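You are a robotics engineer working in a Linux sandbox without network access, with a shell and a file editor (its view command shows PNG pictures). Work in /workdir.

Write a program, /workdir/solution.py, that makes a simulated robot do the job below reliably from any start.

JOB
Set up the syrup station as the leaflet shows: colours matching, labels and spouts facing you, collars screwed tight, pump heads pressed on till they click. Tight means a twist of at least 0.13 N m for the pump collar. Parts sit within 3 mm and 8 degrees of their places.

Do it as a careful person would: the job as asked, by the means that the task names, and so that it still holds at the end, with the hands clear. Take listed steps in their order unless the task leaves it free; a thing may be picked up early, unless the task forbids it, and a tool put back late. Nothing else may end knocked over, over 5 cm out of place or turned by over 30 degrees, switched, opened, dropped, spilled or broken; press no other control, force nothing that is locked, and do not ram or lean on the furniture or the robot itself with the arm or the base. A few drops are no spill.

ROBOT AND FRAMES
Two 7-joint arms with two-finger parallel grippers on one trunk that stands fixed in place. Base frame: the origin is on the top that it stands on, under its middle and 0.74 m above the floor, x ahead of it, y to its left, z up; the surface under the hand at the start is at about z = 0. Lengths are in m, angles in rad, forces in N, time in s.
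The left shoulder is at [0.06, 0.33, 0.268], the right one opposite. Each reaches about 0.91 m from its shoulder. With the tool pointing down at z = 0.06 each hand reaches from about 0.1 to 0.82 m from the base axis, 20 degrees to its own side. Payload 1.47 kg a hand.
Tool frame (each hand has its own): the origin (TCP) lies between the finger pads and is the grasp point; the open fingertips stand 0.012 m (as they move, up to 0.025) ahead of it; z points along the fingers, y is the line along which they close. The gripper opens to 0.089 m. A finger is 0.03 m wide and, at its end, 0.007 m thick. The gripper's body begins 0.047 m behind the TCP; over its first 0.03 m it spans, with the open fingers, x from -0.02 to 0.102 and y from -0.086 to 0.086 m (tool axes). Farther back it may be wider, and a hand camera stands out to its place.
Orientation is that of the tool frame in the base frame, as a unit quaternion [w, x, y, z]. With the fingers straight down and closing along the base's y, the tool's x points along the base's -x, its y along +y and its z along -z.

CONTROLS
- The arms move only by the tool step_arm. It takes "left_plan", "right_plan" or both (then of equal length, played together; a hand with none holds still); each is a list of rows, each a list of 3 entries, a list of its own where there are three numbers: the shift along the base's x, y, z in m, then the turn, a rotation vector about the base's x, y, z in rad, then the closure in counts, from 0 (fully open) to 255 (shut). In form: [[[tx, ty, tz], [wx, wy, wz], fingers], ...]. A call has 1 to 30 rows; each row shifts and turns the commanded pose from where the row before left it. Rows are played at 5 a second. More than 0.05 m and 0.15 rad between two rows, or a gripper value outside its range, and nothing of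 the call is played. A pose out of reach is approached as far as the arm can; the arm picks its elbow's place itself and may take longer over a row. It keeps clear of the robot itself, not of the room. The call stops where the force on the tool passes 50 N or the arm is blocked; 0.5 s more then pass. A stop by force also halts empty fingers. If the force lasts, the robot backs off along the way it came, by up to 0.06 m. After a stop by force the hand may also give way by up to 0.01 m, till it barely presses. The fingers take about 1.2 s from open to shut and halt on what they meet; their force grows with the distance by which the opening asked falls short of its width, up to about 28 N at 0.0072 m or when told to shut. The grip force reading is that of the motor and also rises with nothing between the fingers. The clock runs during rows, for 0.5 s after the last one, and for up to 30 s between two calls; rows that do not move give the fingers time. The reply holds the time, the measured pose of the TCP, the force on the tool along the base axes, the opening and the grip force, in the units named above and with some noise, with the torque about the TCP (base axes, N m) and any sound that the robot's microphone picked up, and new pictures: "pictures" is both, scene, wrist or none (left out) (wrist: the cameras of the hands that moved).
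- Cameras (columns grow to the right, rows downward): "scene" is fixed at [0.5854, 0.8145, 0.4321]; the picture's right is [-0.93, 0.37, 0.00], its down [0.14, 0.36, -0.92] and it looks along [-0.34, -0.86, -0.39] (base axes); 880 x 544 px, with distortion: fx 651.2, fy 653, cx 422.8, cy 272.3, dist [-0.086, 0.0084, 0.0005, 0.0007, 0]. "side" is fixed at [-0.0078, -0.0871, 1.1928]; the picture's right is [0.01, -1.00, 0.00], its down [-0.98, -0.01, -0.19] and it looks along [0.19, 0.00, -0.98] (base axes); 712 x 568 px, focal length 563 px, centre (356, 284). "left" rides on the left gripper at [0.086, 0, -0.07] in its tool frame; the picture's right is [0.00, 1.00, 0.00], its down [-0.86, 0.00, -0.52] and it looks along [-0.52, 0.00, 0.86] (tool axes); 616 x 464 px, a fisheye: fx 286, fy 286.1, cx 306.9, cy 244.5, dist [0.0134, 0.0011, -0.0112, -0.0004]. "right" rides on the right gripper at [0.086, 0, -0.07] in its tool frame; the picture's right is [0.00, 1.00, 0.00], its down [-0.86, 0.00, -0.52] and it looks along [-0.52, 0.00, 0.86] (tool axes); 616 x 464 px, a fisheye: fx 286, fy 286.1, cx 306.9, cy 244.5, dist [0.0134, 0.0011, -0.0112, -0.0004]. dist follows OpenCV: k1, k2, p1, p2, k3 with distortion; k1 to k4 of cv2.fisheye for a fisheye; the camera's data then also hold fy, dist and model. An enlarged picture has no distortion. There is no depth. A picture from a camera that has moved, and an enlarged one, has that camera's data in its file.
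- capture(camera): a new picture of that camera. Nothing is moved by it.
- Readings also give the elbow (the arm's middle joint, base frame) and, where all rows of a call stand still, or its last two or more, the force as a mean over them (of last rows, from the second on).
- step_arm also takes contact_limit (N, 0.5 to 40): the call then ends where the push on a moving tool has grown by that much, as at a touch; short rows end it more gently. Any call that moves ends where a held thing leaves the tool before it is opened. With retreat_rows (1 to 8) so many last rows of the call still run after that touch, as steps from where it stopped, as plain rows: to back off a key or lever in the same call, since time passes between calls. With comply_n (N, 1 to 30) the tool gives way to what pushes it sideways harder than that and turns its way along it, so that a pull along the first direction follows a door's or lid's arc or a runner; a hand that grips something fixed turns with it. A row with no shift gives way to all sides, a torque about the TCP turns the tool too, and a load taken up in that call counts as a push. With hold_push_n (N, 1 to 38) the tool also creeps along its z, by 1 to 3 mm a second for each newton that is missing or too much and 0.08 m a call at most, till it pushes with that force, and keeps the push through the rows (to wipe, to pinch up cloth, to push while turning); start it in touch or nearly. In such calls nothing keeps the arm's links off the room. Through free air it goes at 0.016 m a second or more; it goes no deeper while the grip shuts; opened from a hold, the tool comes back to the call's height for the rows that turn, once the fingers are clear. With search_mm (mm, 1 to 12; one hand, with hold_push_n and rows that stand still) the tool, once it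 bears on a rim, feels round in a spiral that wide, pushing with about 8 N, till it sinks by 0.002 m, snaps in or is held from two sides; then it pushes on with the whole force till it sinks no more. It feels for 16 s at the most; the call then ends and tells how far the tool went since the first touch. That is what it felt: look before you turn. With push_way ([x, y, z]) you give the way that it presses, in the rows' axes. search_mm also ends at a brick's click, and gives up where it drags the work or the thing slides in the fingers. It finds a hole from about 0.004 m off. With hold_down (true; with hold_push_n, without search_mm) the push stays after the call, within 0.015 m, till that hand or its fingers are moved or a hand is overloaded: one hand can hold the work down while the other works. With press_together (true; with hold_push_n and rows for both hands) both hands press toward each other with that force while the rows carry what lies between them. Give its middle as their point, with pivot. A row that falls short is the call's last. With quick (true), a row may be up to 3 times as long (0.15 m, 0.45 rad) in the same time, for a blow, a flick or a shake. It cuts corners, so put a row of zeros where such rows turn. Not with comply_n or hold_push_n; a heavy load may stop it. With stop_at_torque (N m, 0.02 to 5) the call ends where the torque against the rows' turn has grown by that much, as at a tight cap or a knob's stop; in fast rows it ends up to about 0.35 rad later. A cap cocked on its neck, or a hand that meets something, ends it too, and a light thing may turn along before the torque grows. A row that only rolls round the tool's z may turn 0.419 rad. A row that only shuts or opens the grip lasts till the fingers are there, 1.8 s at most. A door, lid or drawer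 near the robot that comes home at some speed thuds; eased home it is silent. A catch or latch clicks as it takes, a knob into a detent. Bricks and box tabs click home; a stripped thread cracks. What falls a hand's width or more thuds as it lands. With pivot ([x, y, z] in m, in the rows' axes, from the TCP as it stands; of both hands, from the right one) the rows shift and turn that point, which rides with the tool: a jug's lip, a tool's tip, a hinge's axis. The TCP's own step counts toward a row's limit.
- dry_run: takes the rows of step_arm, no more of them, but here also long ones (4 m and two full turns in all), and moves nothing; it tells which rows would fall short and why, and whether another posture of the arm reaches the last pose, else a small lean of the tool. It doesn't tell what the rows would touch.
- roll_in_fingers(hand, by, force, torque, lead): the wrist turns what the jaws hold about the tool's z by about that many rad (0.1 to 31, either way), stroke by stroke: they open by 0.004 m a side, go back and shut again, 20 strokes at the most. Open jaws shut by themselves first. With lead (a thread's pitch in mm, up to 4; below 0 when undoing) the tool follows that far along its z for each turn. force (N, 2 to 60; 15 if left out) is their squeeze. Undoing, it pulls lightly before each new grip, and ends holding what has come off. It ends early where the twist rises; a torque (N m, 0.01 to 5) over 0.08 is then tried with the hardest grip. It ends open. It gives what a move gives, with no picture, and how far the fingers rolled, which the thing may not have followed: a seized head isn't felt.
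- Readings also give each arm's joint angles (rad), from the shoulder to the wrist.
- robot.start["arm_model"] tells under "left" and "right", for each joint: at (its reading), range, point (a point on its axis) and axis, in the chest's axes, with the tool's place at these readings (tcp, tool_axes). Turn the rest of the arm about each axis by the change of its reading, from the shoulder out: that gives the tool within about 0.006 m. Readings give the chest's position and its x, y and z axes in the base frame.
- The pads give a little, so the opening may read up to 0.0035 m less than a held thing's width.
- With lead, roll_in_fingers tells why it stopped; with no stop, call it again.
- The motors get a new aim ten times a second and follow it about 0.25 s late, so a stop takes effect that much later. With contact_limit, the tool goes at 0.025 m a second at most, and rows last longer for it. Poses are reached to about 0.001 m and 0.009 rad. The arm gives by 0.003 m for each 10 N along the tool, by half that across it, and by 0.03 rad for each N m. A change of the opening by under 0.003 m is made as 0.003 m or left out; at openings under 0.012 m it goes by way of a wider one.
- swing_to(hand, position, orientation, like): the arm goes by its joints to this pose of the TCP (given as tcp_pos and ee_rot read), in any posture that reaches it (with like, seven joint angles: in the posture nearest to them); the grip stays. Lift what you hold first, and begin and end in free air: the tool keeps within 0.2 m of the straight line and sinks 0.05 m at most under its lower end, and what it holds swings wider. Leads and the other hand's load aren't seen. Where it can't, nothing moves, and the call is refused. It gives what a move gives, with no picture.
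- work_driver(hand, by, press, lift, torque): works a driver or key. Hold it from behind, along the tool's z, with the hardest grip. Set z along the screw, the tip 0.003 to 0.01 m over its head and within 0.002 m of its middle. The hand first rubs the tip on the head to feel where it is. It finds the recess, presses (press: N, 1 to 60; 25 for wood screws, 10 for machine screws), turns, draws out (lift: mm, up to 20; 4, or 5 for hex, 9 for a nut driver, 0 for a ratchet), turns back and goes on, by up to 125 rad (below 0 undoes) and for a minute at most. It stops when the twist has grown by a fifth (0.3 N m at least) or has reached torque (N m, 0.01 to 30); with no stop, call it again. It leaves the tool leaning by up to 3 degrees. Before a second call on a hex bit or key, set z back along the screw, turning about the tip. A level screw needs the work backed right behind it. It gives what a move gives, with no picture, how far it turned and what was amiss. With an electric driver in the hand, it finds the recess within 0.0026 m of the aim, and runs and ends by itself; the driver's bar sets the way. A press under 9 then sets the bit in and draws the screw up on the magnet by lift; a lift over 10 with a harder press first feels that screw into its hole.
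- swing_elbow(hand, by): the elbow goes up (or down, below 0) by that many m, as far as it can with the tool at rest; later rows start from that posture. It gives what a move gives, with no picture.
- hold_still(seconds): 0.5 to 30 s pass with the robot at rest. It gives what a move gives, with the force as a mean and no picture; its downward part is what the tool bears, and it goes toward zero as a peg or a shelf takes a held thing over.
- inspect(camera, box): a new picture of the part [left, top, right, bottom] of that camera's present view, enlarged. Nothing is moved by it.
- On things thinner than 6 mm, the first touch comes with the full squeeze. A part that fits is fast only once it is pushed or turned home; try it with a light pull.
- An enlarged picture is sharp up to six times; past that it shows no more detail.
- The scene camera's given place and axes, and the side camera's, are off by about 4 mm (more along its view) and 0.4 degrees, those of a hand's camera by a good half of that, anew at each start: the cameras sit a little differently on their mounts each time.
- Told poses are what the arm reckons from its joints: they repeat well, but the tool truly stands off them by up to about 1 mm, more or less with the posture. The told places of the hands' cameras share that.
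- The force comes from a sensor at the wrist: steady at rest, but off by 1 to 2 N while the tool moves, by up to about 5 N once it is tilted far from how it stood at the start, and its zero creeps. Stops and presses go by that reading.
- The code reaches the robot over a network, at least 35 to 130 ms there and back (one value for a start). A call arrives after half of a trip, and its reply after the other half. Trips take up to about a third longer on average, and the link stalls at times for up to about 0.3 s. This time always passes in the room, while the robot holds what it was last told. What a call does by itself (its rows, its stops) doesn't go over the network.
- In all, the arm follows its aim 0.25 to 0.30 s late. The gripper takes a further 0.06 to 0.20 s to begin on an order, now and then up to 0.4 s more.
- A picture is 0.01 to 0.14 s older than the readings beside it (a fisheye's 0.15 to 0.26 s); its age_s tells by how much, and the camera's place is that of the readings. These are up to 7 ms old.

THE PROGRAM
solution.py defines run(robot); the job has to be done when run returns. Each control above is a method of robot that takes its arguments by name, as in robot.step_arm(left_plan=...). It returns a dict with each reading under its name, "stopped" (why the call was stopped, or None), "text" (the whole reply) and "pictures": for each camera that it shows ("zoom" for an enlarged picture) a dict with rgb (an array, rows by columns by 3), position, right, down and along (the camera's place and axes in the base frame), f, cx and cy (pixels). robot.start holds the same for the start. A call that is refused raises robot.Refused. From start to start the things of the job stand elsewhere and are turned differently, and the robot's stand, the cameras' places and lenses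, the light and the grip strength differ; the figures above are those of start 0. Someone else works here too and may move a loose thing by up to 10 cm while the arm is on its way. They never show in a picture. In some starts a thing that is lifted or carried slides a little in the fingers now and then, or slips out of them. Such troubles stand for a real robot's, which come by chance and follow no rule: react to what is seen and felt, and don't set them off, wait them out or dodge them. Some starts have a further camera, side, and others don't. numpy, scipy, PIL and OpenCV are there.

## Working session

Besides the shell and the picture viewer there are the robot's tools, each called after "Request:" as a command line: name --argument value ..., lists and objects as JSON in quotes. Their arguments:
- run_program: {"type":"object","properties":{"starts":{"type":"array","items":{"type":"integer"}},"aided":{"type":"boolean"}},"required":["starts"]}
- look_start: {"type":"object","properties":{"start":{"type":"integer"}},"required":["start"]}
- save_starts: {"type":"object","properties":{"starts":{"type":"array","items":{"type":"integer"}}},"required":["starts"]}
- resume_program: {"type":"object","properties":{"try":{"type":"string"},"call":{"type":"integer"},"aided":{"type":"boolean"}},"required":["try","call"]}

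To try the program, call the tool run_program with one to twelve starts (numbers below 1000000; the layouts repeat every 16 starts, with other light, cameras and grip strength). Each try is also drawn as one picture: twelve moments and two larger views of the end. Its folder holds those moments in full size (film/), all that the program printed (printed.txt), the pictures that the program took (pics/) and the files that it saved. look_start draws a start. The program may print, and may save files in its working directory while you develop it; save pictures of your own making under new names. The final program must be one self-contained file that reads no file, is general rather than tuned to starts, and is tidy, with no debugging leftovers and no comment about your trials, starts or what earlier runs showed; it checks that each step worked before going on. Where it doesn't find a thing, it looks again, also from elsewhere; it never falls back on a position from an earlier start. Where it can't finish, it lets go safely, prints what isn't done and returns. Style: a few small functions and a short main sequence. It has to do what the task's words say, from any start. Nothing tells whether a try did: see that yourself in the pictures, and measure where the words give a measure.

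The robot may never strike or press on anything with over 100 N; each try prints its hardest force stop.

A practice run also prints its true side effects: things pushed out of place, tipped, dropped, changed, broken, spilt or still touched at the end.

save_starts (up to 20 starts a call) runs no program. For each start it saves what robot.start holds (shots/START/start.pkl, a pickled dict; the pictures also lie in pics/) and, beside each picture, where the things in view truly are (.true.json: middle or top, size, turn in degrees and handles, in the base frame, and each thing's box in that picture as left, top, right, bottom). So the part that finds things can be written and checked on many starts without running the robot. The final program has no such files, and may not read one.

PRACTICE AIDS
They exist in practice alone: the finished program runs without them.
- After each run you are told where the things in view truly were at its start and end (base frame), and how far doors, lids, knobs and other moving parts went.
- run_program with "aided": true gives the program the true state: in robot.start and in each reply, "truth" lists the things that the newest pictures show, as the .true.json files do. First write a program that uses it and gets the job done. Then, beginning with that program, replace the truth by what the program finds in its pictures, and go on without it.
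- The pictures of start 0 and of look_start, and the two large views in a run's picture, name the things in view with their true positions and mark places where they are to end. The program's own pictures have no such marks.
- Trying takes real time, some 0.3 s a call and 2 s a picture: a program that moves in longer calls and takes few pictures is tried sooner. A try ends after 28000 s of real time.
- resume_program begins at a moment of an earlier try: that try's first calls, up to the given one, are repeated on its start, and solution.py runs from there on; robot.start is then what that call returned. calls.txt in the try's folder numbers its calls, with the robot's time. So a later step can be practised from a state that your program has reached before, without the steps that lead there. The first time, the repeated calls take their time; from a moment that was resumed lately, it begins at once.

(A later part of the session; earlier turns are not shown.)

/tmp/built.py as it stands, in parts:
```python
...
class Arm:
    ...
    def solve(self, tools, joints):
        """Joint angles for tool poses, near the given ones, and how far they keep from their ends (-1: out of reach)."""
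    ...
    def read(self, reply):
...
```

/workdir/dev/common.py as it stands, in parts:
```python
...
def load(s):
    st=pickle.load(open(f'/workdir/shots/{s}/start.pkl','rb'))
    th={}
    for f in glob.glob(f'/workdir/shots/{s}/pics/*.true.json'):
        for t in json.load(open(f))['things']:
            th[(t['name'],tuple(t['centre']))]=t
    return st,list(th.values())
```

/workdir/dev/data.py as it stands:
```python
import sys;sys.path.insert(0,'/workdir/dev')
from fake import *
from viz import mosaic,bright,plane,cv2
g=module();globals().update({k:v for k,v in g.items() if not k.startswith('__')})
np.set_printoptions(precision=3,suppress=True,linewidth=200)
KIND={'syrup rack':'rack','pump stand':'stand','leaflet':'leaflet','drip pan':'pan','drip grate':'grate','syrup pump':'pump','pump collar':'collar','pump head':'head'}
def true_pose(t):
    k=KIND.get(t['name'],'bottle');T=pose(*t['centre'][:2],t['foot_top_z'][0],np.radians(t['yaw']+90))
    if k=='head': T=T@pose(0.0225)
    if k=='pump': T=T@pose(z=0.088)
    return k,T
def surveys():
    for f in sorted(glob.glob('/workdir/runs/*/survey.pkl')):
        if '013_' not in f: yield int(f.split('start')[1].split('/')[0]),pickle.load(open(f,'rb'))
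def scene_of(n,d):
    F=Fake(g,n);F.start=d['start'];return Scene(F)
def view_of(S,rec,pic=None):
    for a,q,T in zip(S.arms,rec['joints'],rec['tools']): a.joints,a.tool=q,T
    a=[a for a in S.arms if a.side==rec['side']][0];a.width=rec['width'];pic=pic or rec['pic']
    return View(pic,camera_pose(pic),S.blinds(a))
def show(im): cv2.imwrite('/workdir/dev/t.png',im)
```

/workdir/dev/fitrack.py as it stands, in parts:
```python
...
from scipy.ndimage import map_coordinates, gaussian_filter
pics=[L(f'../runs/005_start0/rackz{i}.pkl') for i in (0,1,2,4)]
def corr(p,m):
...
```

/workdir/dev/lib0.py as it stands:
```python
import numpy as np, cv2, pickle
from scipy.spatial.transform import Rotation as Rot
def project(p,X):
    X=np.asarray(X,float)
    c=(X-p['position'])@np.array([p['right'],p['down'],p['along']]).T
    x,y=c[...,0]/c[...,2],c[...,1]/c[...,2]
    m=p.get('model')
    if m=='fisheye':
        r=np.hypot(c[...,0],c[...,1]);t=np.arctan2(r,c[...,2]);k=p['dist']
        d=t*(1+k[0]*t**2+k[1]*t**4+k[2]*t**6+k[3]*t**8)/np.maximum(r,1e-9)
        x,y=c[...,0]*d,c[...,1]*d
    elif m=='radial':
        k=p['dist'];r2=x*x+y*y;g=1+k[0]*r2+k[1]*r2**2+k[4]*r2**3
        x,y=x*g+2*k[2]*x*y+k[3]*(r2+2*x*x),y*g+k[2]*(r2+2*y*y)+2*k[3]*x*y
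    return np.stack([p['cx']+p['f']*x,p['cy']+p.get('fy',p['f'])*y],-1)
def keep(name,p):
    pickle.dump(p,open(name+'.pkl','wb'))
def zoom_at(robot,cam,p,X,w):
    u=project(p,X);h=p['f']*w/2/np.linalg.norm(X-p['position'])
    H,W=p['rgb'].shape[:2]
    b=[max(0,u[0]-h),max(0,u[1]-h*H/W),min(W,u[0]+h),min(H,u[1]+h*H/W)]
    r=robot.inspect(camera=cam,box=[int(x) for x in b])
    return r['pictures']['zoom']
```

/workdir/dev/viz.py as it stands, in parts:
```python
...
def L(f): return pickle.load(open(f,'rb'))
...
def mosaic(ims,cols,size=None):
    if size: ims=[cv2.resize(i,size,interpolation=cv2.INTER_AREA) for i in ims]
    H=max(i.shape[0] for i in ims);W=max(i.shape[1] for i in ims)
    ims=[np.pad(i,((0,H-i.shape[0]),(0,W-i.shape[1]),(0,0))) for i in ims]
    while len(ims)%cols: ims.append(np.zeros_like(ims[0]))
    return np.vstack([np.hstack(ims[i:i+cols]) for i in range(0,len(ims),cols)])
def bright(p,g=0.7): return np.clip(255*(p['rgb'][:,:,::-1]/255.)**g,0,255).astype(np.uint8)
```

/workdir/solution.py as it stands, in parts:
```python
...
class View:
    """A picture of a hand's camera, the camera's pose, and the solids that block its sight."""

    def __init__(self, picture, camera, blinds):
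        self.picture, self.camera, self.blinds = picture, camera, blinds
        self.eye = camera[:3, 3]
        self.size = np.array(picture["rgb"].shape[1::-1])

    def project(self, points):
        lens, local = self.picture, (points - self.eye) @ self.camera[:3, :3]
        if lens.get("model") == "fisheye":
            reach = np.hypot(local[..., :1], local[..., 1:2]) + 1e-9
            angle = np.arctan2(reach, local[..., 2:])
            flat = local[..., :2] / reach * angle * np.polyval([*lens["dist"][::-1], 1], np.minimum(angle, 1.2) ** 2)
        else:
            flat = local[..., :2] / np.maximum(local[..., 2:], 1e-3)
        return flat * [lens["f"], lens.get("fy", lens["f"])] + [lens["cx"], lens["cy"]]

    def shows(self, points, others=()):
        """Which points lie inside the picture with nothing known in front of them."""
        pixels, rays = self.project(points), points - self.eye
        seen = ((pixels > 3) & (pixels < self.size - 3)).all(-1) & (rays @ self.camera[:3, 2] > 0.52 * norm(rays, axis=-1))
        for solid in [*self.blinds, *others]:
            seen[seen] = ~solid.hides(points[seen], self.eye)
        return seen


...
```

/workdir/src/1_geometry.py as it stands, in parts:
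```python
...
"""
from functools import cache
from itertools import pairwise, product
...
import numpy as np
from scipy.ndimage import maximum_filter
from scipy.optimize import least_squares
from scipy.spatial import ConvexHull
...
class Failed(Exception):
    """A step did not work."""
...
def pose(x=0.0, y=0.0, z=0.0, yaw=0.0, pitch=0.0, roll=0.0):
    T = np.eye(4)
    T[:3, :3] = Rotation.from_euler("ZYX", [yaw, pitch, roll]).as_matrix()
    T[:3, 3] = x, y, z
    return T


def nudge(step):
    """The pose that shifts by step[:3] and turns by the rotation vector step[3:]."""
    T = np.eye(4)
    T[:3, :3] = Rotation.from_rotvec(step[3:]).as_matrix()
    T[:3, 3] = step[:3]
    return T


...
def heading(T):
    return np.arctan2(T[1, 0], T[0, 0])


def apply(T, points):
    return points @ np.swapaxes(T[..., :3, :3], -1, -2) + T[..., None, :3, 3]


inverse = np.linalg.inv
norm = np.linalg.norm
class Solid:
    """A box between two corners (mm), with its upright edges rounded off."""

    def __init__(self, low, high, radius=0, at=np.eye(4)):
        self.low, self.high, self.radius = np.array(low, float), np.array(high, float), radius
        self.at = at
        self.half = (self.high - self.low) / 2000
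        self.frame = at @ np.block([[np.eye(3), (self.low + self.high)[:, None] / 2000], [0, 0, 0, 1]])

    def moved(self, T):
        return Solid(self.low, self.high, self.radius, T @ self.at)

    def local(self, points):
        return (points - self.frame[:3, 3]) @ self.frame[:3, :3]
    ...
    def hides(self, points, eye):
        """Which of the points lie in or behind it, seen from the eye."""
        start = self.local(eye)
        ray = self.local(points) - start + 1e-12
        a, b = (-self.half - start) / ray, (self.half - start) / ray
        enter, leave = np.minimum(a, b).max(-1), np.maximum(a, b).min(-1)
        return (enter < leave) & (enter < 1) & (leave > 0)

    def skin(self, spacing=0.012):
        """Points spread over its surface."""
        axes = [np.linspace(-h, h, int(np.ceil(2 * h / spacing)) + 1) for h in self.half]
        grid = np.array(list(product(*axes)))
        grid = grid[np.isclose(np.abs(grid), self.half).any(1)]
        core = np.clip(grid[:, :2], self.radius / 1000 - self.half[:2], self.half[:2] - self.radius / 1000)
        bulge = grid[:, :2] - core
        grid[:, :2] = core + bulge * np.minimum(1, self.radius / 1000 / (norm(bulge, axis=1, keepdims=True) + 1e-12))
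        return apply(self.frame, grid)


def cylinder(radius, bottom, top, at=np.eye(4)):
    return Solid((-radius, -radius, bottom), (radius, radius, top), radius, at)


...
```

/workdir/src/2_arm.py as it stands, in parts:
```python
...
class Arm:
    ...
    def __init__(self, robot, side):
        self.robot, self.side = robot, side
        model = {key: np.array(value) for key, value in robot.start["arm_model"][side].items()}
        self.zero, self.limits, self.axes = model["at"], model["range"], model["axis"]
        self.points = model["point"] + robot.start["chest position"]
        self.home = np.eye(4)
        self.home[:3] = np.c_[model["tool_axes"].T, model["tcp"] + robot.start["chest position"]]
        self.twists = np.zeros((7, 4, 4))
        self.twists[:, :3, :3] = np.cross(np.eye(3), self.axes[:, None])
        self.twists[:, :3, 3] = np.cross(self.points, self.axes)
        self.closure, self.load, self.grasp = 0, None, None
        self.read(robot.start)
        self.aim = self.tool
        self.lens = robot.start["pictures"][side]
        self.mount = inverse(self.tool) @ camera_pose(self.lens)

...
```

View /workdir/dev/t.png

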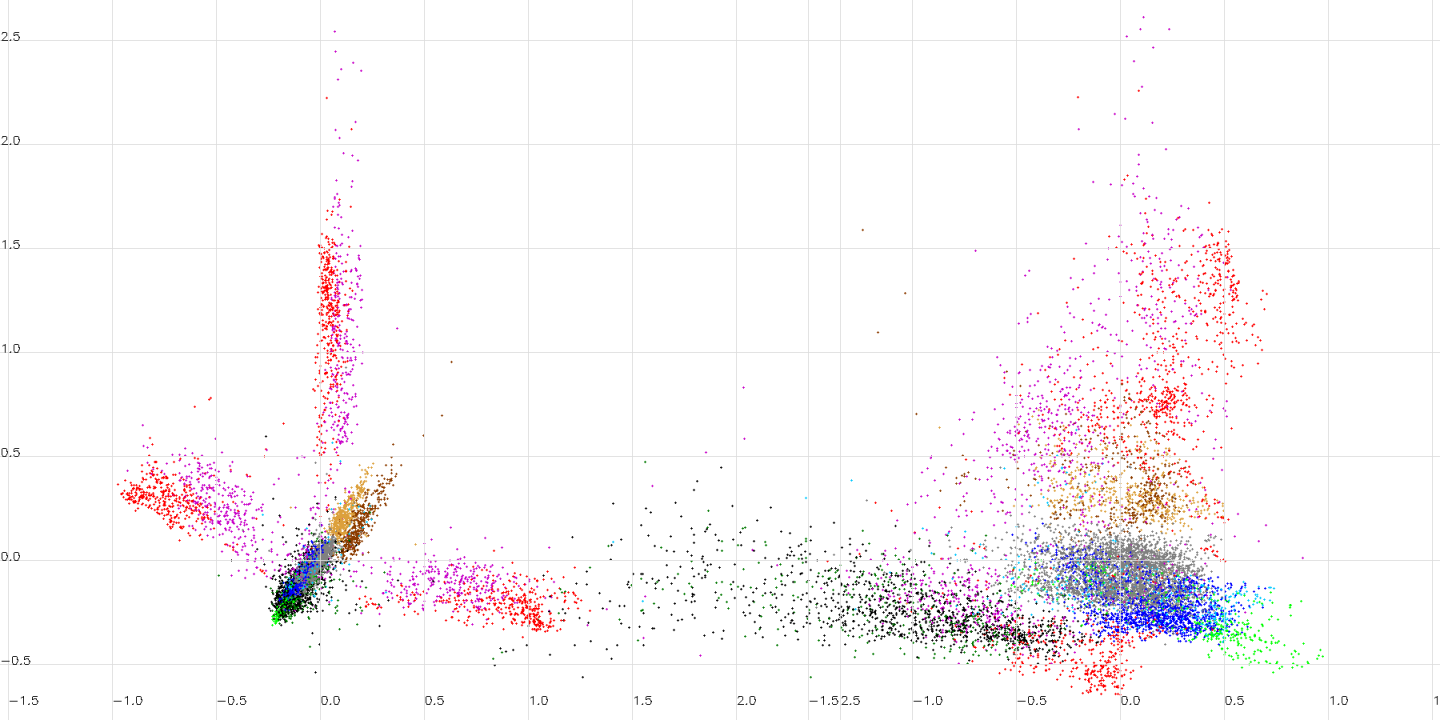

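```bash
cd /workdir && python - <<'EOF'
s=open('/workdir/src/1_geometry.py').read()
s=s.replace('''    """A box between two corners (mm), with its upright edges rounded off."""

    def __init__(self, low, high, radius=0, at=np.eye(4)):
        self.low, self.high, self.radius = np.array(low, float), np.array(high, float), radius
''','''    """A box between two corners (mm), its upright edges rounded off and its bottom and top edges bevelled."""

    def __init__(self, low, high, radius=0, at=np.eye(4), bevels=(0, 0)):
        self.low, self.high, self.radius, self.bevels = np.array(low, float), np.array(high, float), radius, bevels
''').replace("self.radius, T @ self.at)","self.radius, T @ self.at, self.bevels)")
s=s.replace('''    def skin(self, spacing''','''    def ring(self, height, inset=0):
        """Points round it at this height (mm), anticlockwise and this far in from its sides."""
        radius = max(self.radius - inset, 0.01) / 1000
        angles = np.pi / 2 * (np.arange(4)[:, None] + np.linspace(0.02, 0.98, 12 if self.radius else 1)).ravel()
        ways = np.c_[np.cos(angles), np.sin(angles)]
        flat = np.sign(ways) * (self.half[:2] - inset / 1000 - radius) + radius * ways
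        return apply(self.frame, np.c_[flat, np.full(len(flat), (height - self.low[2]) / 1000 - self.half[2])])

    def corners(self):
        (bottom, top), (under, over) = (self.low[2], self.high[2]), self.bevels
        return np.vstack([self.ring(bottom, under), self.ring(bottom + under), self.ring(top - over), self.ring(top, over)])

    def skin(self, spacing''')
s=s.replace('''def cylinder(radius, bottom, top, at=np.eye(4)):
    return Solid((-radius, -radius, bottom), (radius, radius, top), radius, at)''','''def cylinder(radius, bottom, top, at=np.eye(4), bevels=(0, 0)):
    return Solid((-radius, -radius, bottom), (radius, radius, top), radius, at, bevels)''')
s=s.replace("from scipy.ndimage import maximum_filter\n","from scipy.ndimage import map_coordinates, maximum_filter\n")
open('/workdir/src/1_geometry.py','w').write(s)
EOF
cat > src/3_things.py <<'EOF'
# ---------------------------------------------------------------- the things of the job

COLOURS = ("red", "green", "yellow")
POCKETS = [pose(0.0353, y, 0.010) for y in (0.088, 0, -0.088)]
RECESS = pose(-0.044, 0, 0.010)
HOLDERS = [pose(0.0655, y, 0.100) for y in (0.075, 0, -0.075)]
SHAPES = {
    "rack": [Solid((-78, -140, 0), (78, 140, 16)), Solid((-8, -140, 0), (78, 140, 42))],
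    "stand": [Solid((-87.5, -110, 0), (87.5, 110, 10)), Solid((47, -110, 10), (84, 110, 100))]
    + [cylinder(3, 10, 19, pose(-0.031, y)) for y in (-0.075, 0, 0.075)],
    "leaflet": [Solid((-1, -210, 0), (1, 210, 306), at=pose(-0.0965, pitch=0.524)),
                Solid((-45, -210, 0), (97, 210, 85)), Solid((5, -210, 0), (70, 210, 175))],
    "pan": [Solid((-26, -120, 0), (26, 120, 16))],
    "grate": [Solid((-22, -116, 0), (22, 116, 20))],
    "bottle": [Solid((-28, -28, 0), (28, 28, 101), 6, bevels=(2, 13)), cylinder(13.5, 101, 122)],
    "pump": [cylinder(13.5, 0, 4), cylinder(9, 4, 18), cylinder(6, 18, 29), cylinder(4, 29, 39), cylinder(3, -88, 0)],
    "collar": [cylinder(17.75, 0, 17, bevels=(0.5, 1))],
    "head": [cylinder(14, 13, 27, bevels=(1, 1)), cylinder(7.25, 0, 13), cylinder(3.5, -50, -13, pose(z=0.02, pitch=np.pi / 2))],
}
OUTLINED = {"rack": 2, "stand": 2, "leaflet": 1, "pan": 0, "grate": 1, "bottle": 1, "pump": 4, "collar": 1, "head": 3}
RIMS = {
    "rack": [Solid((-29.1, -29.1, 0), (29.1, 29.1, 32), at=pocket) for pocket in POCKETS]
    + [Solid((-27, -121.6, 0), (27, 121.6, 6), at=RECESS), Solid((-8, -140, 0), (78, 140, 42))],
    "pan": [Solid((-26, -120, 0), (26, 120, 16))],
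}
TONES = {"rack": "wood", "stand": "wood", "leaflet": "white", "pan": "lines", "grate": "dark", "pump": "white", "collar": "dark"}


class Thing:
    def __init__(self, kind, colour=None):
        self.kind, self.colour, self.tone = kind, colour, colour or TONES[kind]
        self.pose, self.placed = None, False

    def __str__(self):
        return f"{self.colour} {self.kind}" if self.colour else self.kind

    def solids(self):
        return [] if self.pose is None else [solid.moved(self.pose) for solid in SHAPES[self.kind]]

    def middle(self):
        return self.solids()[0].frame[:3, 3]


def skin_of(solids):
    return np.vstack([solid.skin() for solid in solids])


EOF
sed -i '/^COLOURS = /d' src/6_scene.py
cat > src/4_view.py <<'EOF'
# ---------------------------------------------------------------- pictures

def camera_pose(picture):
    T = np.eye(4)
    T[:3] = np.array([picture[key] for key in ("right", "down", "along", "position")]).T
    return T


class View:
    """A picture of a hand's camera, the camera's pose, and the solids that block its sight."""

    def __init__(self, picture, camera, blinds, mount=None):
        self.picture, self.camera, self.blinds = picture, camera, blinds
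        self.mount = camera if mount is None else mount
        self.eye = camera[:3, 3]
        self.size = np.array(picture["rgb"].shape[1::-1])

    def project(self, points):
        lens, local = self.picture, (points - self.eye) @ self.camera[:3, :3]
        if lens.get("model") == "fisheye":
            reach = np.hypot(local[..., :1], local[..., 1:2]) + 1e-9
            angle = np.arctan2(reach, local[..., 2:])
            flat = local[..., :2] / reach * angle * np.polyval([*lens["dist"][::-1], 1], np.minimum(angle, 1.2) ** 2)
        else:
            flat = local[..., :2] / np.maximum(local[..., 2:], 1e-3)
        return flat * [lens["f"], lens.get("fy", lens["f"])] + [lens["cx"], lens["cy"]]

    def shows(self, points, others=()):
        """Which points lie inside the picture with nothing known in front of them."""
        pixels, rays = self.project(points), points - self.eye
        seen = ((pixels > 3) & (pixels < self.size - 3)).all(-1) & (rays @ self.mount[:3, 2] > 0.52 * norm(rays, axis=-1))
        for solid in [*self.blinds, *others]:
            seen[seen] = ~solid.hides(points[seen], self.eye)
        return seen

    @cached_property
    def rgb(self):
        return cv2.GaussianBlur(self.picture["rgb"].astype(np.float32), (0, 0), 0.8)

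    @cache
    def tone(self, name):
        """How much each pixel looks like this tone; 0.3 and more above the surroundings is a clear likeness."""
        red, green, blue = np.moveaxis(np.log(self.rgb + 8), 2, 0)
        warm, sallow = red - green - 0.18, green - blue - 0.19
        if name == "lines":
            return np.minimum(norm(np.gradient(green), axis=0) * 12, 1)
        tones = {"red": warm - sallow, "green": np.minimum(-warm, sallow - warm), "yellow": sallow - 2 * np.abs(warm)}
        coloured = np.clip(np.max(list(tones.values()), 0) - 0.15, 0, 0.3)
        if name == "wood":
            return np.clip(2.5 * (warm + sallow), 0, 0.7) * (1 - coloured / 0.3)
        if name == "dark":
            return -np.maximum(red, green) - 2 * coloured
        return 1.5 * blue - 0.5 * red if name == "white" else np.clip(tones[name] - 0.1, 0, 0.6)


def sample(image, pixels):
    return cv2.remap(image, (pixels - 0.5).astype(np.float32), None, cv2.INTER_LINEAR, borderMode=cv2.BORDER_REPLICATE)


def trace(polygon, spacing):
    """Evenly spaced points round a closed polygon, and its direction at each."""
    sides = np.roll(polygon, -1, 0) - polygon
    lengths = norm(sides, axis=1)
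    stops = np.arange(spacing / 2, lengths.sum(), spacing)
    side = np.searchsorted(np.cumsum(lengths), stops)
    ways = sides[side] / lengths[side, None]
    return polygon[side] + ways * (stops - np.cumsum(lengths)[side] + lengths[side])[:, None], ways


def outline(view, kind, T):
    """Points along the lines that a thing at pose T shows, the lines' directions, and which ones bound its silhouette."""
    solids = [solid.moved(T) for solid in SHAPES[kind]]
    spacing = max(norm(solids[0].half) / 25, 0.0012)
    flatten = lambda points: (local := (points - view.eye) @ view.camera[:3, :3])[:, :2] / np.maximum(local[:, 2:], 0.01)
    clouds = [solid.corners() for solid in solids[:OUTLINED[kind]]]
    hulls = [ConvexHull(flatten(cloud), qhull_options="QJ") for cloud in clouds]
    lines = []
    for cloud, hull in zip(clouds, hulls):
        points, ways = trace(cloud[hull.vertices], spacing)
        free = np.ones(len(points), bool)
        for other in hulls:
            free &= other is hull or (np.c_[flatten(points), free] @ other.equations.T).max(1) > 0.002
        lines.append((points[free], ways[free], free[free]))
    for rim in RIMS.get(kind, ()):
        points, ways = trace(rim.moved(T).ring(rim.high[2])[::-1], spacing)
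        free = view.shows(points + 0.001 * T[:3, 2], solids)
        lines.append((points[free], ways[free], ~free[free]))
    return [np.concatenate(column) for column in zip(*lines)]


def edges(view, thing, T, reach, others):
    """Looks across each line of the outline for an edge. Gives points, normals, edge pixels, and how clear the edges are."""
    points, ways, outer = outline(view, thing.kind, T)
    seen = view.shows(points, others)
    points, ways, outer = points[seen], ways[seen], outer[seen]
    if not len(points):
        raise Failed(f"the {thing} is not in view")
    pixels = view.project(points)
    normals = (view.project(points + 1e-4 * ways) - pixels)[:, ::-1] * [1, -1]
    normals /= norm(normals, axis=1, keepdims=True) + 1e-12
    span = max(2.0, reach * view.picture["f"] / norm(T[:3, 3] - view.eye))
    steps = np.arange(-np.ceil(span) - 3, np.ceil(span) + 3.1, 0.5)
    probes = pixels[:, None] + steps[:, None] * normals[:, None]
    rgb, tone = sample(view.rgb, probes), sample(view.tone(thing.tone), probes)
    change = norm(rgb[:, 8:-4] - rgb[:, 4:-8], axis=2) / (norm(rgb[:, 8:-4] + rgb[:, 4:-8], axis=2) / 2 + 20)
    strength = np.sqrt(change) * np.where(outer[:, None], np.clip((tone[:, :-12] - tone[:, 12:]) / 0.25, 0, 1), 1)
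    peak = (change >= maximum_filter(change, (1, 5))) * strength * np.exp(-0.5 * (steps[6:-6] / span) ** 2)
    best, rows = peak[:, 1:-1].argmax(1) + 1, np.arange(len(points))
    before, at, after = (change[rows, best + k] for k in (-1, 0, 1))
    offsets = steps[6:-6][best] + 0.25 * np.clip((after - before) / (2 * at - before - after + 1e-6), -1, 1)
    clear = np.clip((strength[rows, best] - 0.15) / 0.15, 0, 1) * (peak[rows, best] > 0)
    return apply(inverse(T), points), normals, pixels + offsets[:, None] * normals, clear


def fit(views, thing, start, freedom, others=(), reach=0.008, pivot=None, slop=np.zeros(6)):
    """Moves a thing from its start pose till its outline lies on the pictures' edges.

    freedom is the scatter of its pose along and about the pivot's axes, slop that of the camera on its mount.
    Gives the pose, the share of its outline that was found, and the correction of the mount.
    """
    pivot = pose(*start[:3, 3]) if pivot is None else pivot
    scatter, state = np.r_[freedom, slop], np.zeros(12)

    def posed(state, view):
        shift = view.mount @ inverse(nudge((state * scatter)[6:])) @ inverse(view.mount)
        return shift @ pivot @ nudge((state * scatter)[:6]) @ inverse(pivot) @ start

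    def misses(state):
        return np.concatenate([((view.project(apply(posed(state, view), points)) - pixels) * normals).sum(1)
                               for view, (points, normals, pixels, _) in zip(views, found)])

    pixel = norm(start[:3, 3] - views[0].eye) / views[0].picture["f"]
    for span in np.geomspace(reach, 0.001, 6):
        found = [edges(view, thing, posed(state, view), span, others) for view in views]
        clear, tolerance = np.concatenate([entry[3] for entry in found]), max(span / 3 / pixel, 0.8)
        for _ in range(3):
            miss = misses(state)
            slopes = np.array([misses(state + 1e-3 * unit) - miss if size else 0 * miss
                               for unit, size in zip(np.eye(12), scatter)]) / 1e-3
            weights = clear / (1 + (miss / tolerance) ** 2) ** 2 / tolerance ** 2 / 4
            state -= np.linalg.solve(slopes * weights @ slopes.T + np.eye(12), slopes * weights @ miss + state)
    share = np.mean(clear * (np.abs(misses(state)) < max(1.0, 0.0007 / pixel)))
    step = state * scatter
    return pivot @ nudge(step[:6]) @ inverse(pivot) @ start, share, nudge(step[6:])


EOF
sed -i 's/from functools import cache/from functools import cache, cached_property/; s/import map_coordinates, maximum_filter/import maximum_filter/; /import least_squares/d' src/1_geometry.py
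cat >> dev/data.py <<'EOF'
FLAT=np.array([.01,.01,0,0,0,.1]);SLOP=np.array([.002,.002,.004,.005,.005,.005])
def zview(S,rec,pic,fix=np.eye(4)):
    v=view_of(S,rec,pic);M=camera_pose(rec['pic']);return View(pic,M@fix@inverse(M)@v.camera,v.blinds,M@fix)
def things_of(d):
    out=[]
    for t in d['truth']:
        k,T=true_pose(t);c={'gren':'red','mint':'green','lemo':'yellow'}.get(t['name'][6:10]) if k=='bottle' else 'red' if k=='head' else None
        th=Thing(k,c);th.pose=T;th.tilt=t['tilt'];out.append(th)
    return out
def overlay(v,th,T,others=(),reach=.001):
    im=bright(v.picture,.8).copy();P,N,px,cl=edges(v,th,T,reach,others);u=v.project(apply(T,P))
    for a,b,c in zip(u,px,cl):
        ok=c>.5 and norm(a-b)<1.5;cv2.circle(im,tuple(int(x) for x in (a-.5)*16),14,(255,255,0) if ok else (255,0,255),-1,cv2.LINE_AA,4)
    return im
def calib(S,d):
    ths=things_of(d);rack=[t for t in ths if t.kind=='rack'][0];oth=[s for t in ths if t is not rack for s in t.solids()];out={}
    for side in('left','right'):
        vs=[zview(S,r,r['zooms'][0][2]) for r in d['log'] if r['side']==side and r['tag']=='cal' and r['zooms']]
        out[side]=fit(vs,rack,rack.pose,FLAT,oth,slop=SLOP)+(vs,)
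    return out,rack,oth
EOF
cd dev && python - <<'EOF'
from data import *
import time
ims=[]
for n,d in surveys():
    S=scene_of(n,d);t0=time.time();c,rack,oth=calib(S,d)
    for side,(T,q,M,vs) in c.items():
        e=inverse(rack.pose)@T;print(n,side,len(vs),(e[:2,3]*1e3).round(2),round(np.degrees(heading(e)),2),'share %.2f'%q,(M[:3,3]*1e3).round(1),(Rotation.from_matrix(M[:3,:3]).as_rotvec()*1e3).round(1))
        if n==17: ims+=[overlay(View(v.picture,v.mount@M@inverse(v.mount)@v.camera,v.blinds,v.mount),rack,T,oth) for v in vs]
print(time.time()-t0);show(mosaic(ims,3,(520,520)))
EOF
```

```text
16 left 3 [-1.1 -0.1] 0.04 share 0.93 [-0.   0.8  3.3] [ 3.  -3.2  5.1]
16 right 3 [0.18 0.01] -0.07 share 0.94 [ 0.7  2.1 -1.6] [ 2.  -0.2  1. ]
17 left 3 [ 0.15 -0.07] -0.15 share 0.92 [ 2.6  1.4 -5.7] [-1.7 -5.1  1.4]
17 right 3 [-0.05  0.05] 0.18 share 0.94 [2.  1.  0.7] [ 4.4  1.2 -4.8]
18 left 3 [-1.27  0.48] -0.07 share 0.86 [-0.2 -0.5 -3.2] [-0.  -1.2 -3.1]
18 right 3 [-0.03  0.34] 0.14 share 0.89 [1.7 0.4 2.2] [ 2.4  1.5 -2.4]
19 left 3 [-0.11 -0.11] -0.08 share 0.90 [ 1.9  0.  -1.8] [ 2.4 -0.9  5.9]
19 right 3 [-0.38 -0.43] 0.07 share 0.94 [-1.6  0.5  1.3] [ 3.8 -3.5 -2. ]
20 left 3 [-0.31  0.44] -0.04 share 0.94 [ 1.   1.6 -1.9] [1.3 2.5 3.9]
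20 right 3 [-0.45 -0.59] 0.15 share 0.94 [-0.2  0.8  1.1] [3.8 1.  0.2]
21 left 3 [ 0.04 -1.49] -0.03 share 0.90 [-1.5  2.9 -1.3] [-3.5 -0.7 -0.6]
21 right 3 [-0.1   0.61] 0.14 share 0.93 [ 2.6  1.1 -1.3] [-0.5  2.7 -1.6]
23 left 3 [-0.45  0.65] 0.05 share 0.91 [ 0.4  1.6 -1.9] [-1.4 -1.1  0.5]
23 right 3 [0.03 0.28] -0.0 share 0.92 [-1.5  1.   3. ] [-0.  -0.9 -1.8]
26 left 3 [-0.16  0.64] 0.08 share 0.93 [ 0.6 -0.3 -5.5] [-0.3  0.1  0.5]
26 right 3 [-0.06  0.89] -0.03 share 0.91 [1.5 0.7 1.7] [-1.6  1.3  1.8]
0.7328612804412842
```

View /workdir/dev/t.png

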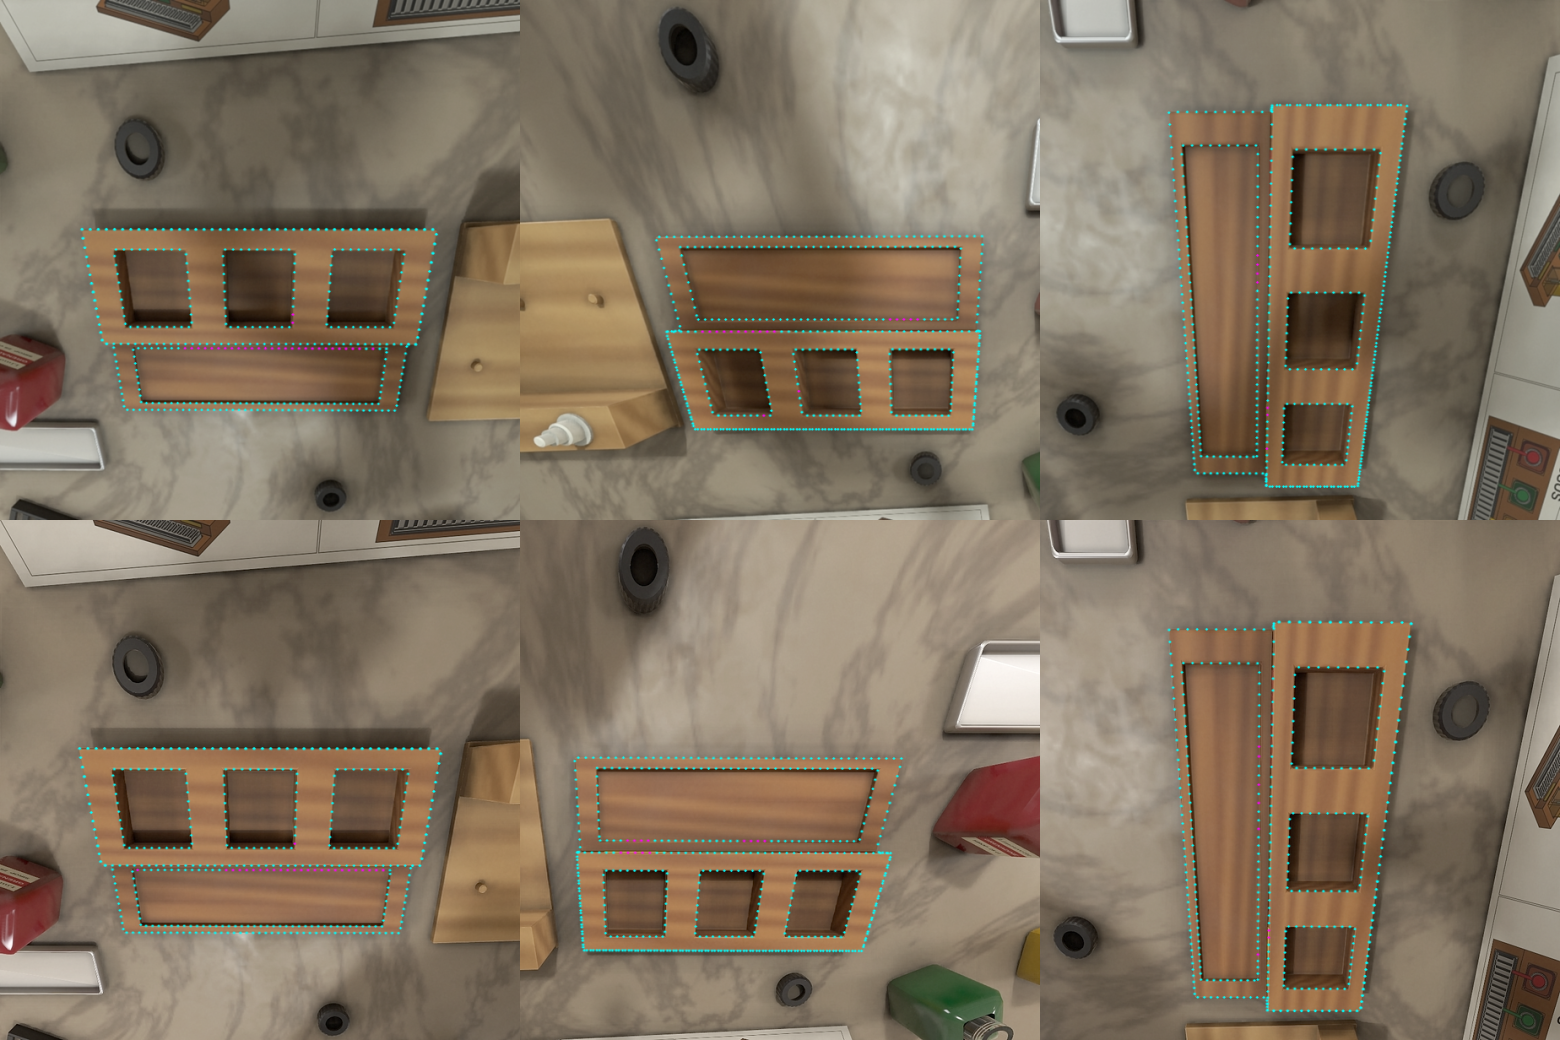

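```bash
cd /workdir/dev && cat >> data.py <<'EOF'
def samples(kinds):
    """(start, thing with true pose, calibrated zoom view, other solids, full view)"""
    for n,d in surveys():
        S=scene_of(n,d);f=f'/tmp/cal{n}.pkl'
        try: fix=pickle.load(open(f,'rb'))
        except: fix={k:v[2] for k,v in calib(S,d)[0].items()};pickle.dump(fix,open(f,'wb'))
        ths=things_of(d)
        for r in d['log']:
            for k,T,z in r['zooms']:
                if k not in kinds: continue
                th=min([t for t in ths if t.kind==k],key=lambda t:norm(t.pose[:3,3]-T[:3,3]));v=zview(S,r,z,fix[r['side']])
                if k=='head':
                    u=v.project(apply(th.pose,np.array([[[0,0,.02]]])));th.tone=th.colour=max(COLOURS,key=lambda c:sample(v.tone(c),u)[0,0])
                    if th.tilt: th.pose=th.pose@pose(z=.027,roll=np.pi)
                yield n,th,v,[s for t in ths if t is not th and t.kind!='stand' for s in t.solids()],zview(S,r,r['pic'],fix[r['side']])
def crop(im,v,th,T,size=310):
    u=v.project(skin_of([s.moved(T) for s in SHAPES[th.kind][:max(1,OUTLINED[th.kind])]]));c=(u.min(0)+u.max(0))/2;h=(u.max(0)-u.min(0)).max()*.6
    return cv2.warpAffine(im,np.array([[size/2/h,0,-(c[0]-h)*size/2/h],[0,size/2/h,-(c[1]-h)*size/2/h]]),(size,size))
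EOF
cat > t_fit.py <<'EOF'
from data import *
kinds=sys.argv[1].split(',');R={};ims={}
for n,th,v,oth,_ in samples(kinds):
    T0=th.pose@pose(*np.random.uniform(-.003,.003,2),0,np.random.uniform(-.04,.04))
    T,q,_=fit([v],th,T0,FLAT,oth);e=(T-th.pose)[:2,3]*1e3;a=np.degrees(heading(inverse(th.pose)@T))
    R.setdefault(th.kind,[]).append([*e,norm(e),abs(a),q]);ims.setdefault(th.kind,[]).append((q,crop(overlay(v,th,T,oth),v,th,T)))
out=[]
for k,r in R.items():
    r=np.array(r);print(k,len(r),'err',np.percentile(r[:,2],[50,90,100]),'yaw',np.percentile(r[:,3],[50,90,100]),'share',np.percentile(r[:,4],[0,10,50]))
    s=sorted(ims[k],key=lambda x:x[0]);m=int(sys.argv[2]);out+=[s[i][1] for i in (np.linspace(0,1,m)**2*(len(s)-1)).round().astype(int)]
show(mosaic(out,6))
EOF
python t_fit.py bottle,collar,head,pump,pan,grate,stand 3
```

```text
grate 14 err [1.593 4.388 5.016] yaw [0.135 1.135 1.474] share [0.434 0.458 0.652]
collar 26 err [0.982 2.161 3.397] yaw [1.129 2.507 3.872] share [0.719 0.784 0.884]
bottle 34 err [2.02  3.687 4.806] yaw [1.437 5.29  8.003] share [0.173 0.337 0.49 ]
pan 13 err [1.403 2.697 4.222] yaw [0.36  1.313 2.528] share [0.415 0.509 0.697]
stand 5 err [1.201 1.694 1.827] yaw [0.061 0.132 0.147] share [0.752 0.761 0.8  ]
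pump 24 err [2.277 4.872 5.566] yaw [0.876 2.104 2.605] share [0.305 0.537 0.682]
head 41 err [1.141 2.1   7.332] yaw [0.604 1.338 2.026] share [0.    0.762 0.852]
```

View /workdir/dev/t.png

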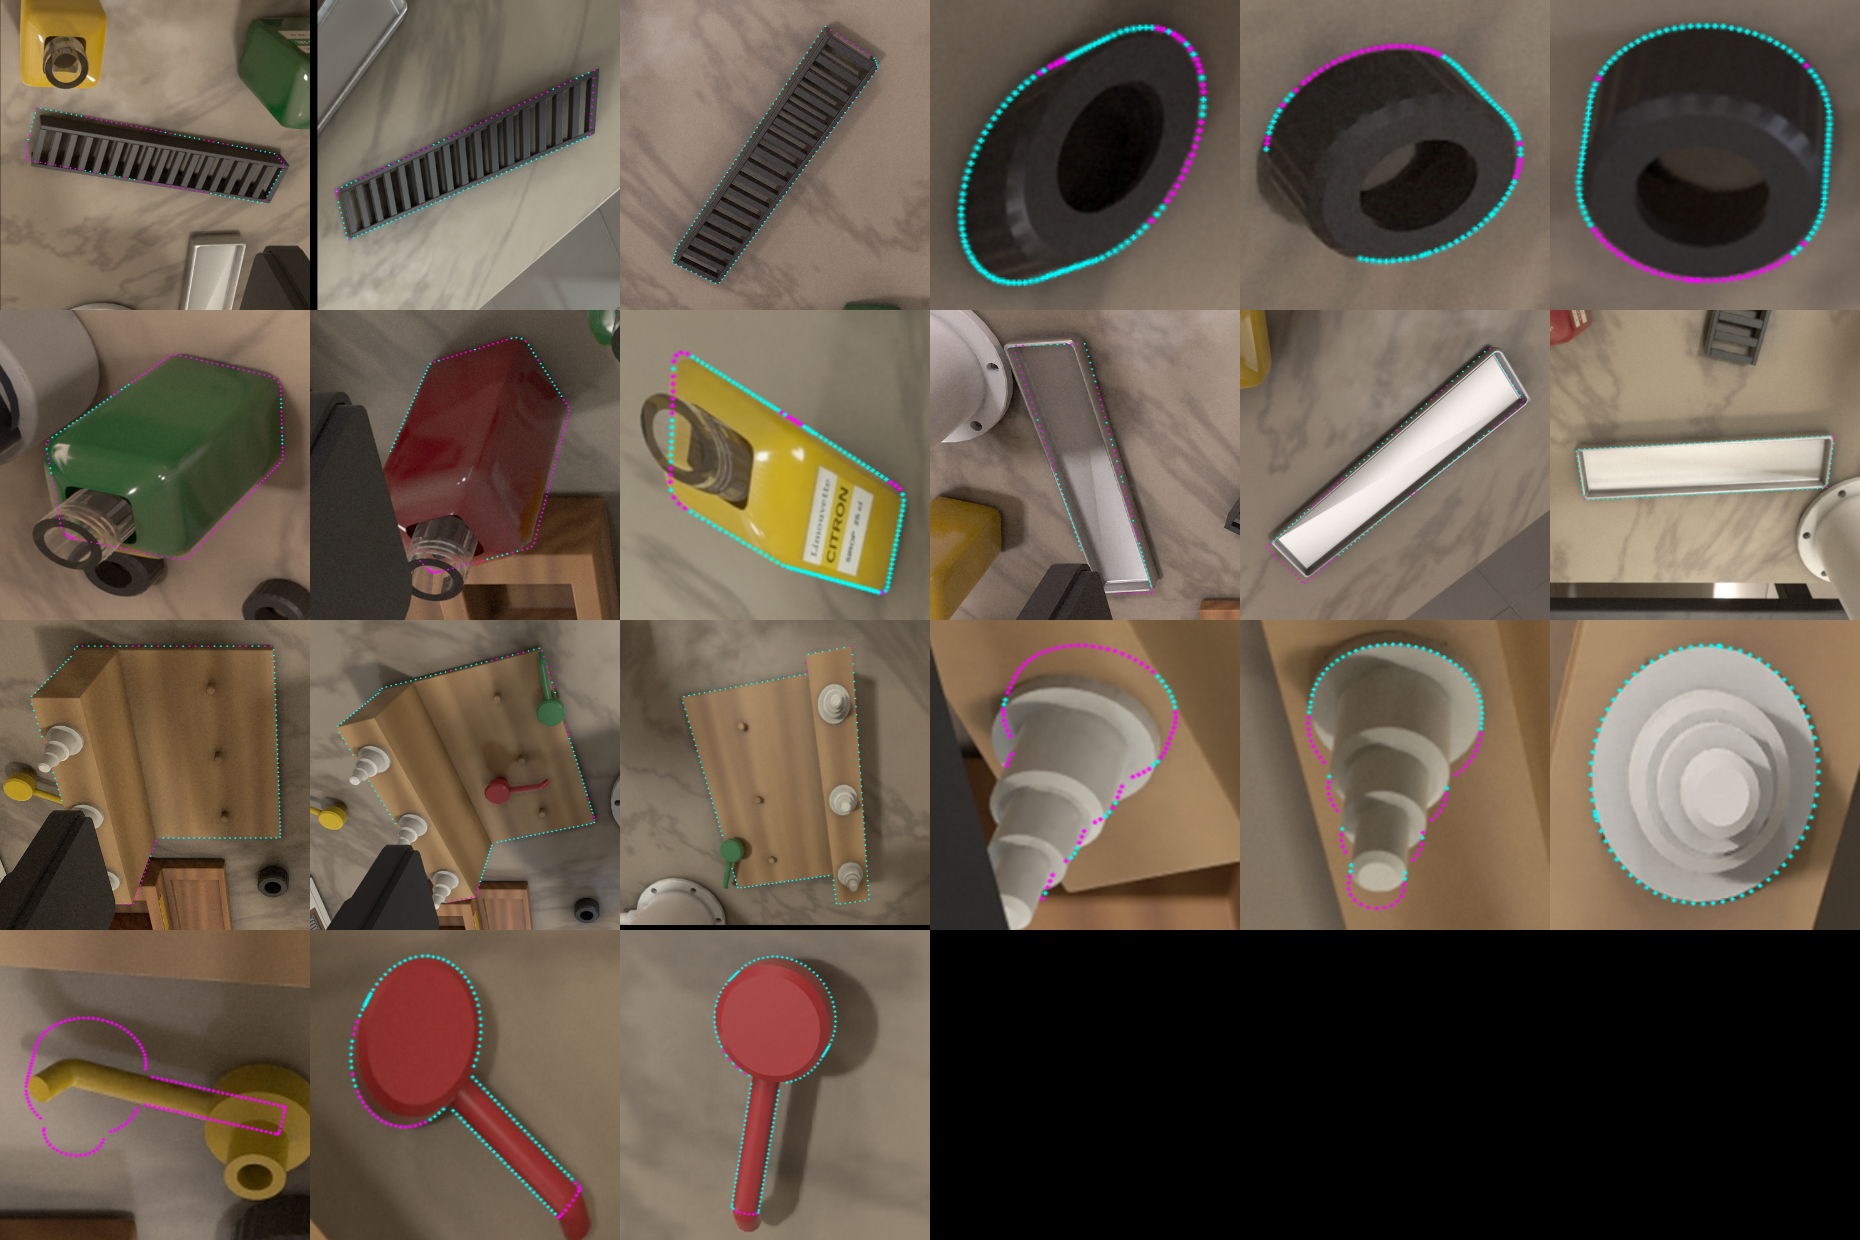

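```bash
cd /workdir/dev && ls ../runs/00[789]_start14/*.pkl ../runs/01[01]_start14/*.pkl | grep -v _f.pkl | sed 's/..\/runs\///' | tr '\n' ' '; python - <<'EOF'
from viz import *
import glob
def G(n): return L(sorted(glob.glob(f'../runs/0*_start14/{n}.pkl'))[-1])
names='pan0 pan2 grate0 pump1 pump_side collar1 collar2 collar3 head1 head2 head4 done'.split()
ims=[]
for n in names:
    try: im=bright(G(n),.7).copy()
    except Exception as e: print(n,e);continue
    im=cv2.resize(im,(470,int(470*im.shape[0]/im.shape[1])),interpolation=cv2.INTER_AREA);cv2.putText(im,n,(5,20),0,.7,(0,255,255),2);ims.append(im)
cv2.imwrite('t.png',mosaic(ims,4))
EOF
```

```text
007_start14/bottle.pkl 007_start14/collar.pkl 007_start14/front28.pkl 007_start14/front52.pkl 007_start14/front8.pkl 007_start14/front88.pkl 007_start14/head.pkl 007_start14/mast.pkl 007_start14/neck.pkl 007_start14/pump.pkl 007_start14/side.pkl 008_start14/grate0.pkl 008_start14/grate1.pkl 008_start14/grenadine.pkl 008_start14/lemon.pkl 008_start14/mint.pkl 008_start14/pan0.pkl 008_start14/pan1.pkl 008_start14/pan2.pkl 008_start14/pan3.pkl 009_start14/collar1.pkl 009_start14/collar2.pkl 009_start14/collar3.pkl 009_start14/pump1.pkl 009_start14/pump2.pkl 009_start14/pump_side.pkl 010_start14/collar1.pkl 010_start14/collar2.pkl 010_start14/collar3.pkl 010_start14/collar4.pkl 010_start14/head1.pkl 010_start14/head2.pkl 010_start14/head3.pkl 011_start14/done.pkl 011_start14/head4.pkl 
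```

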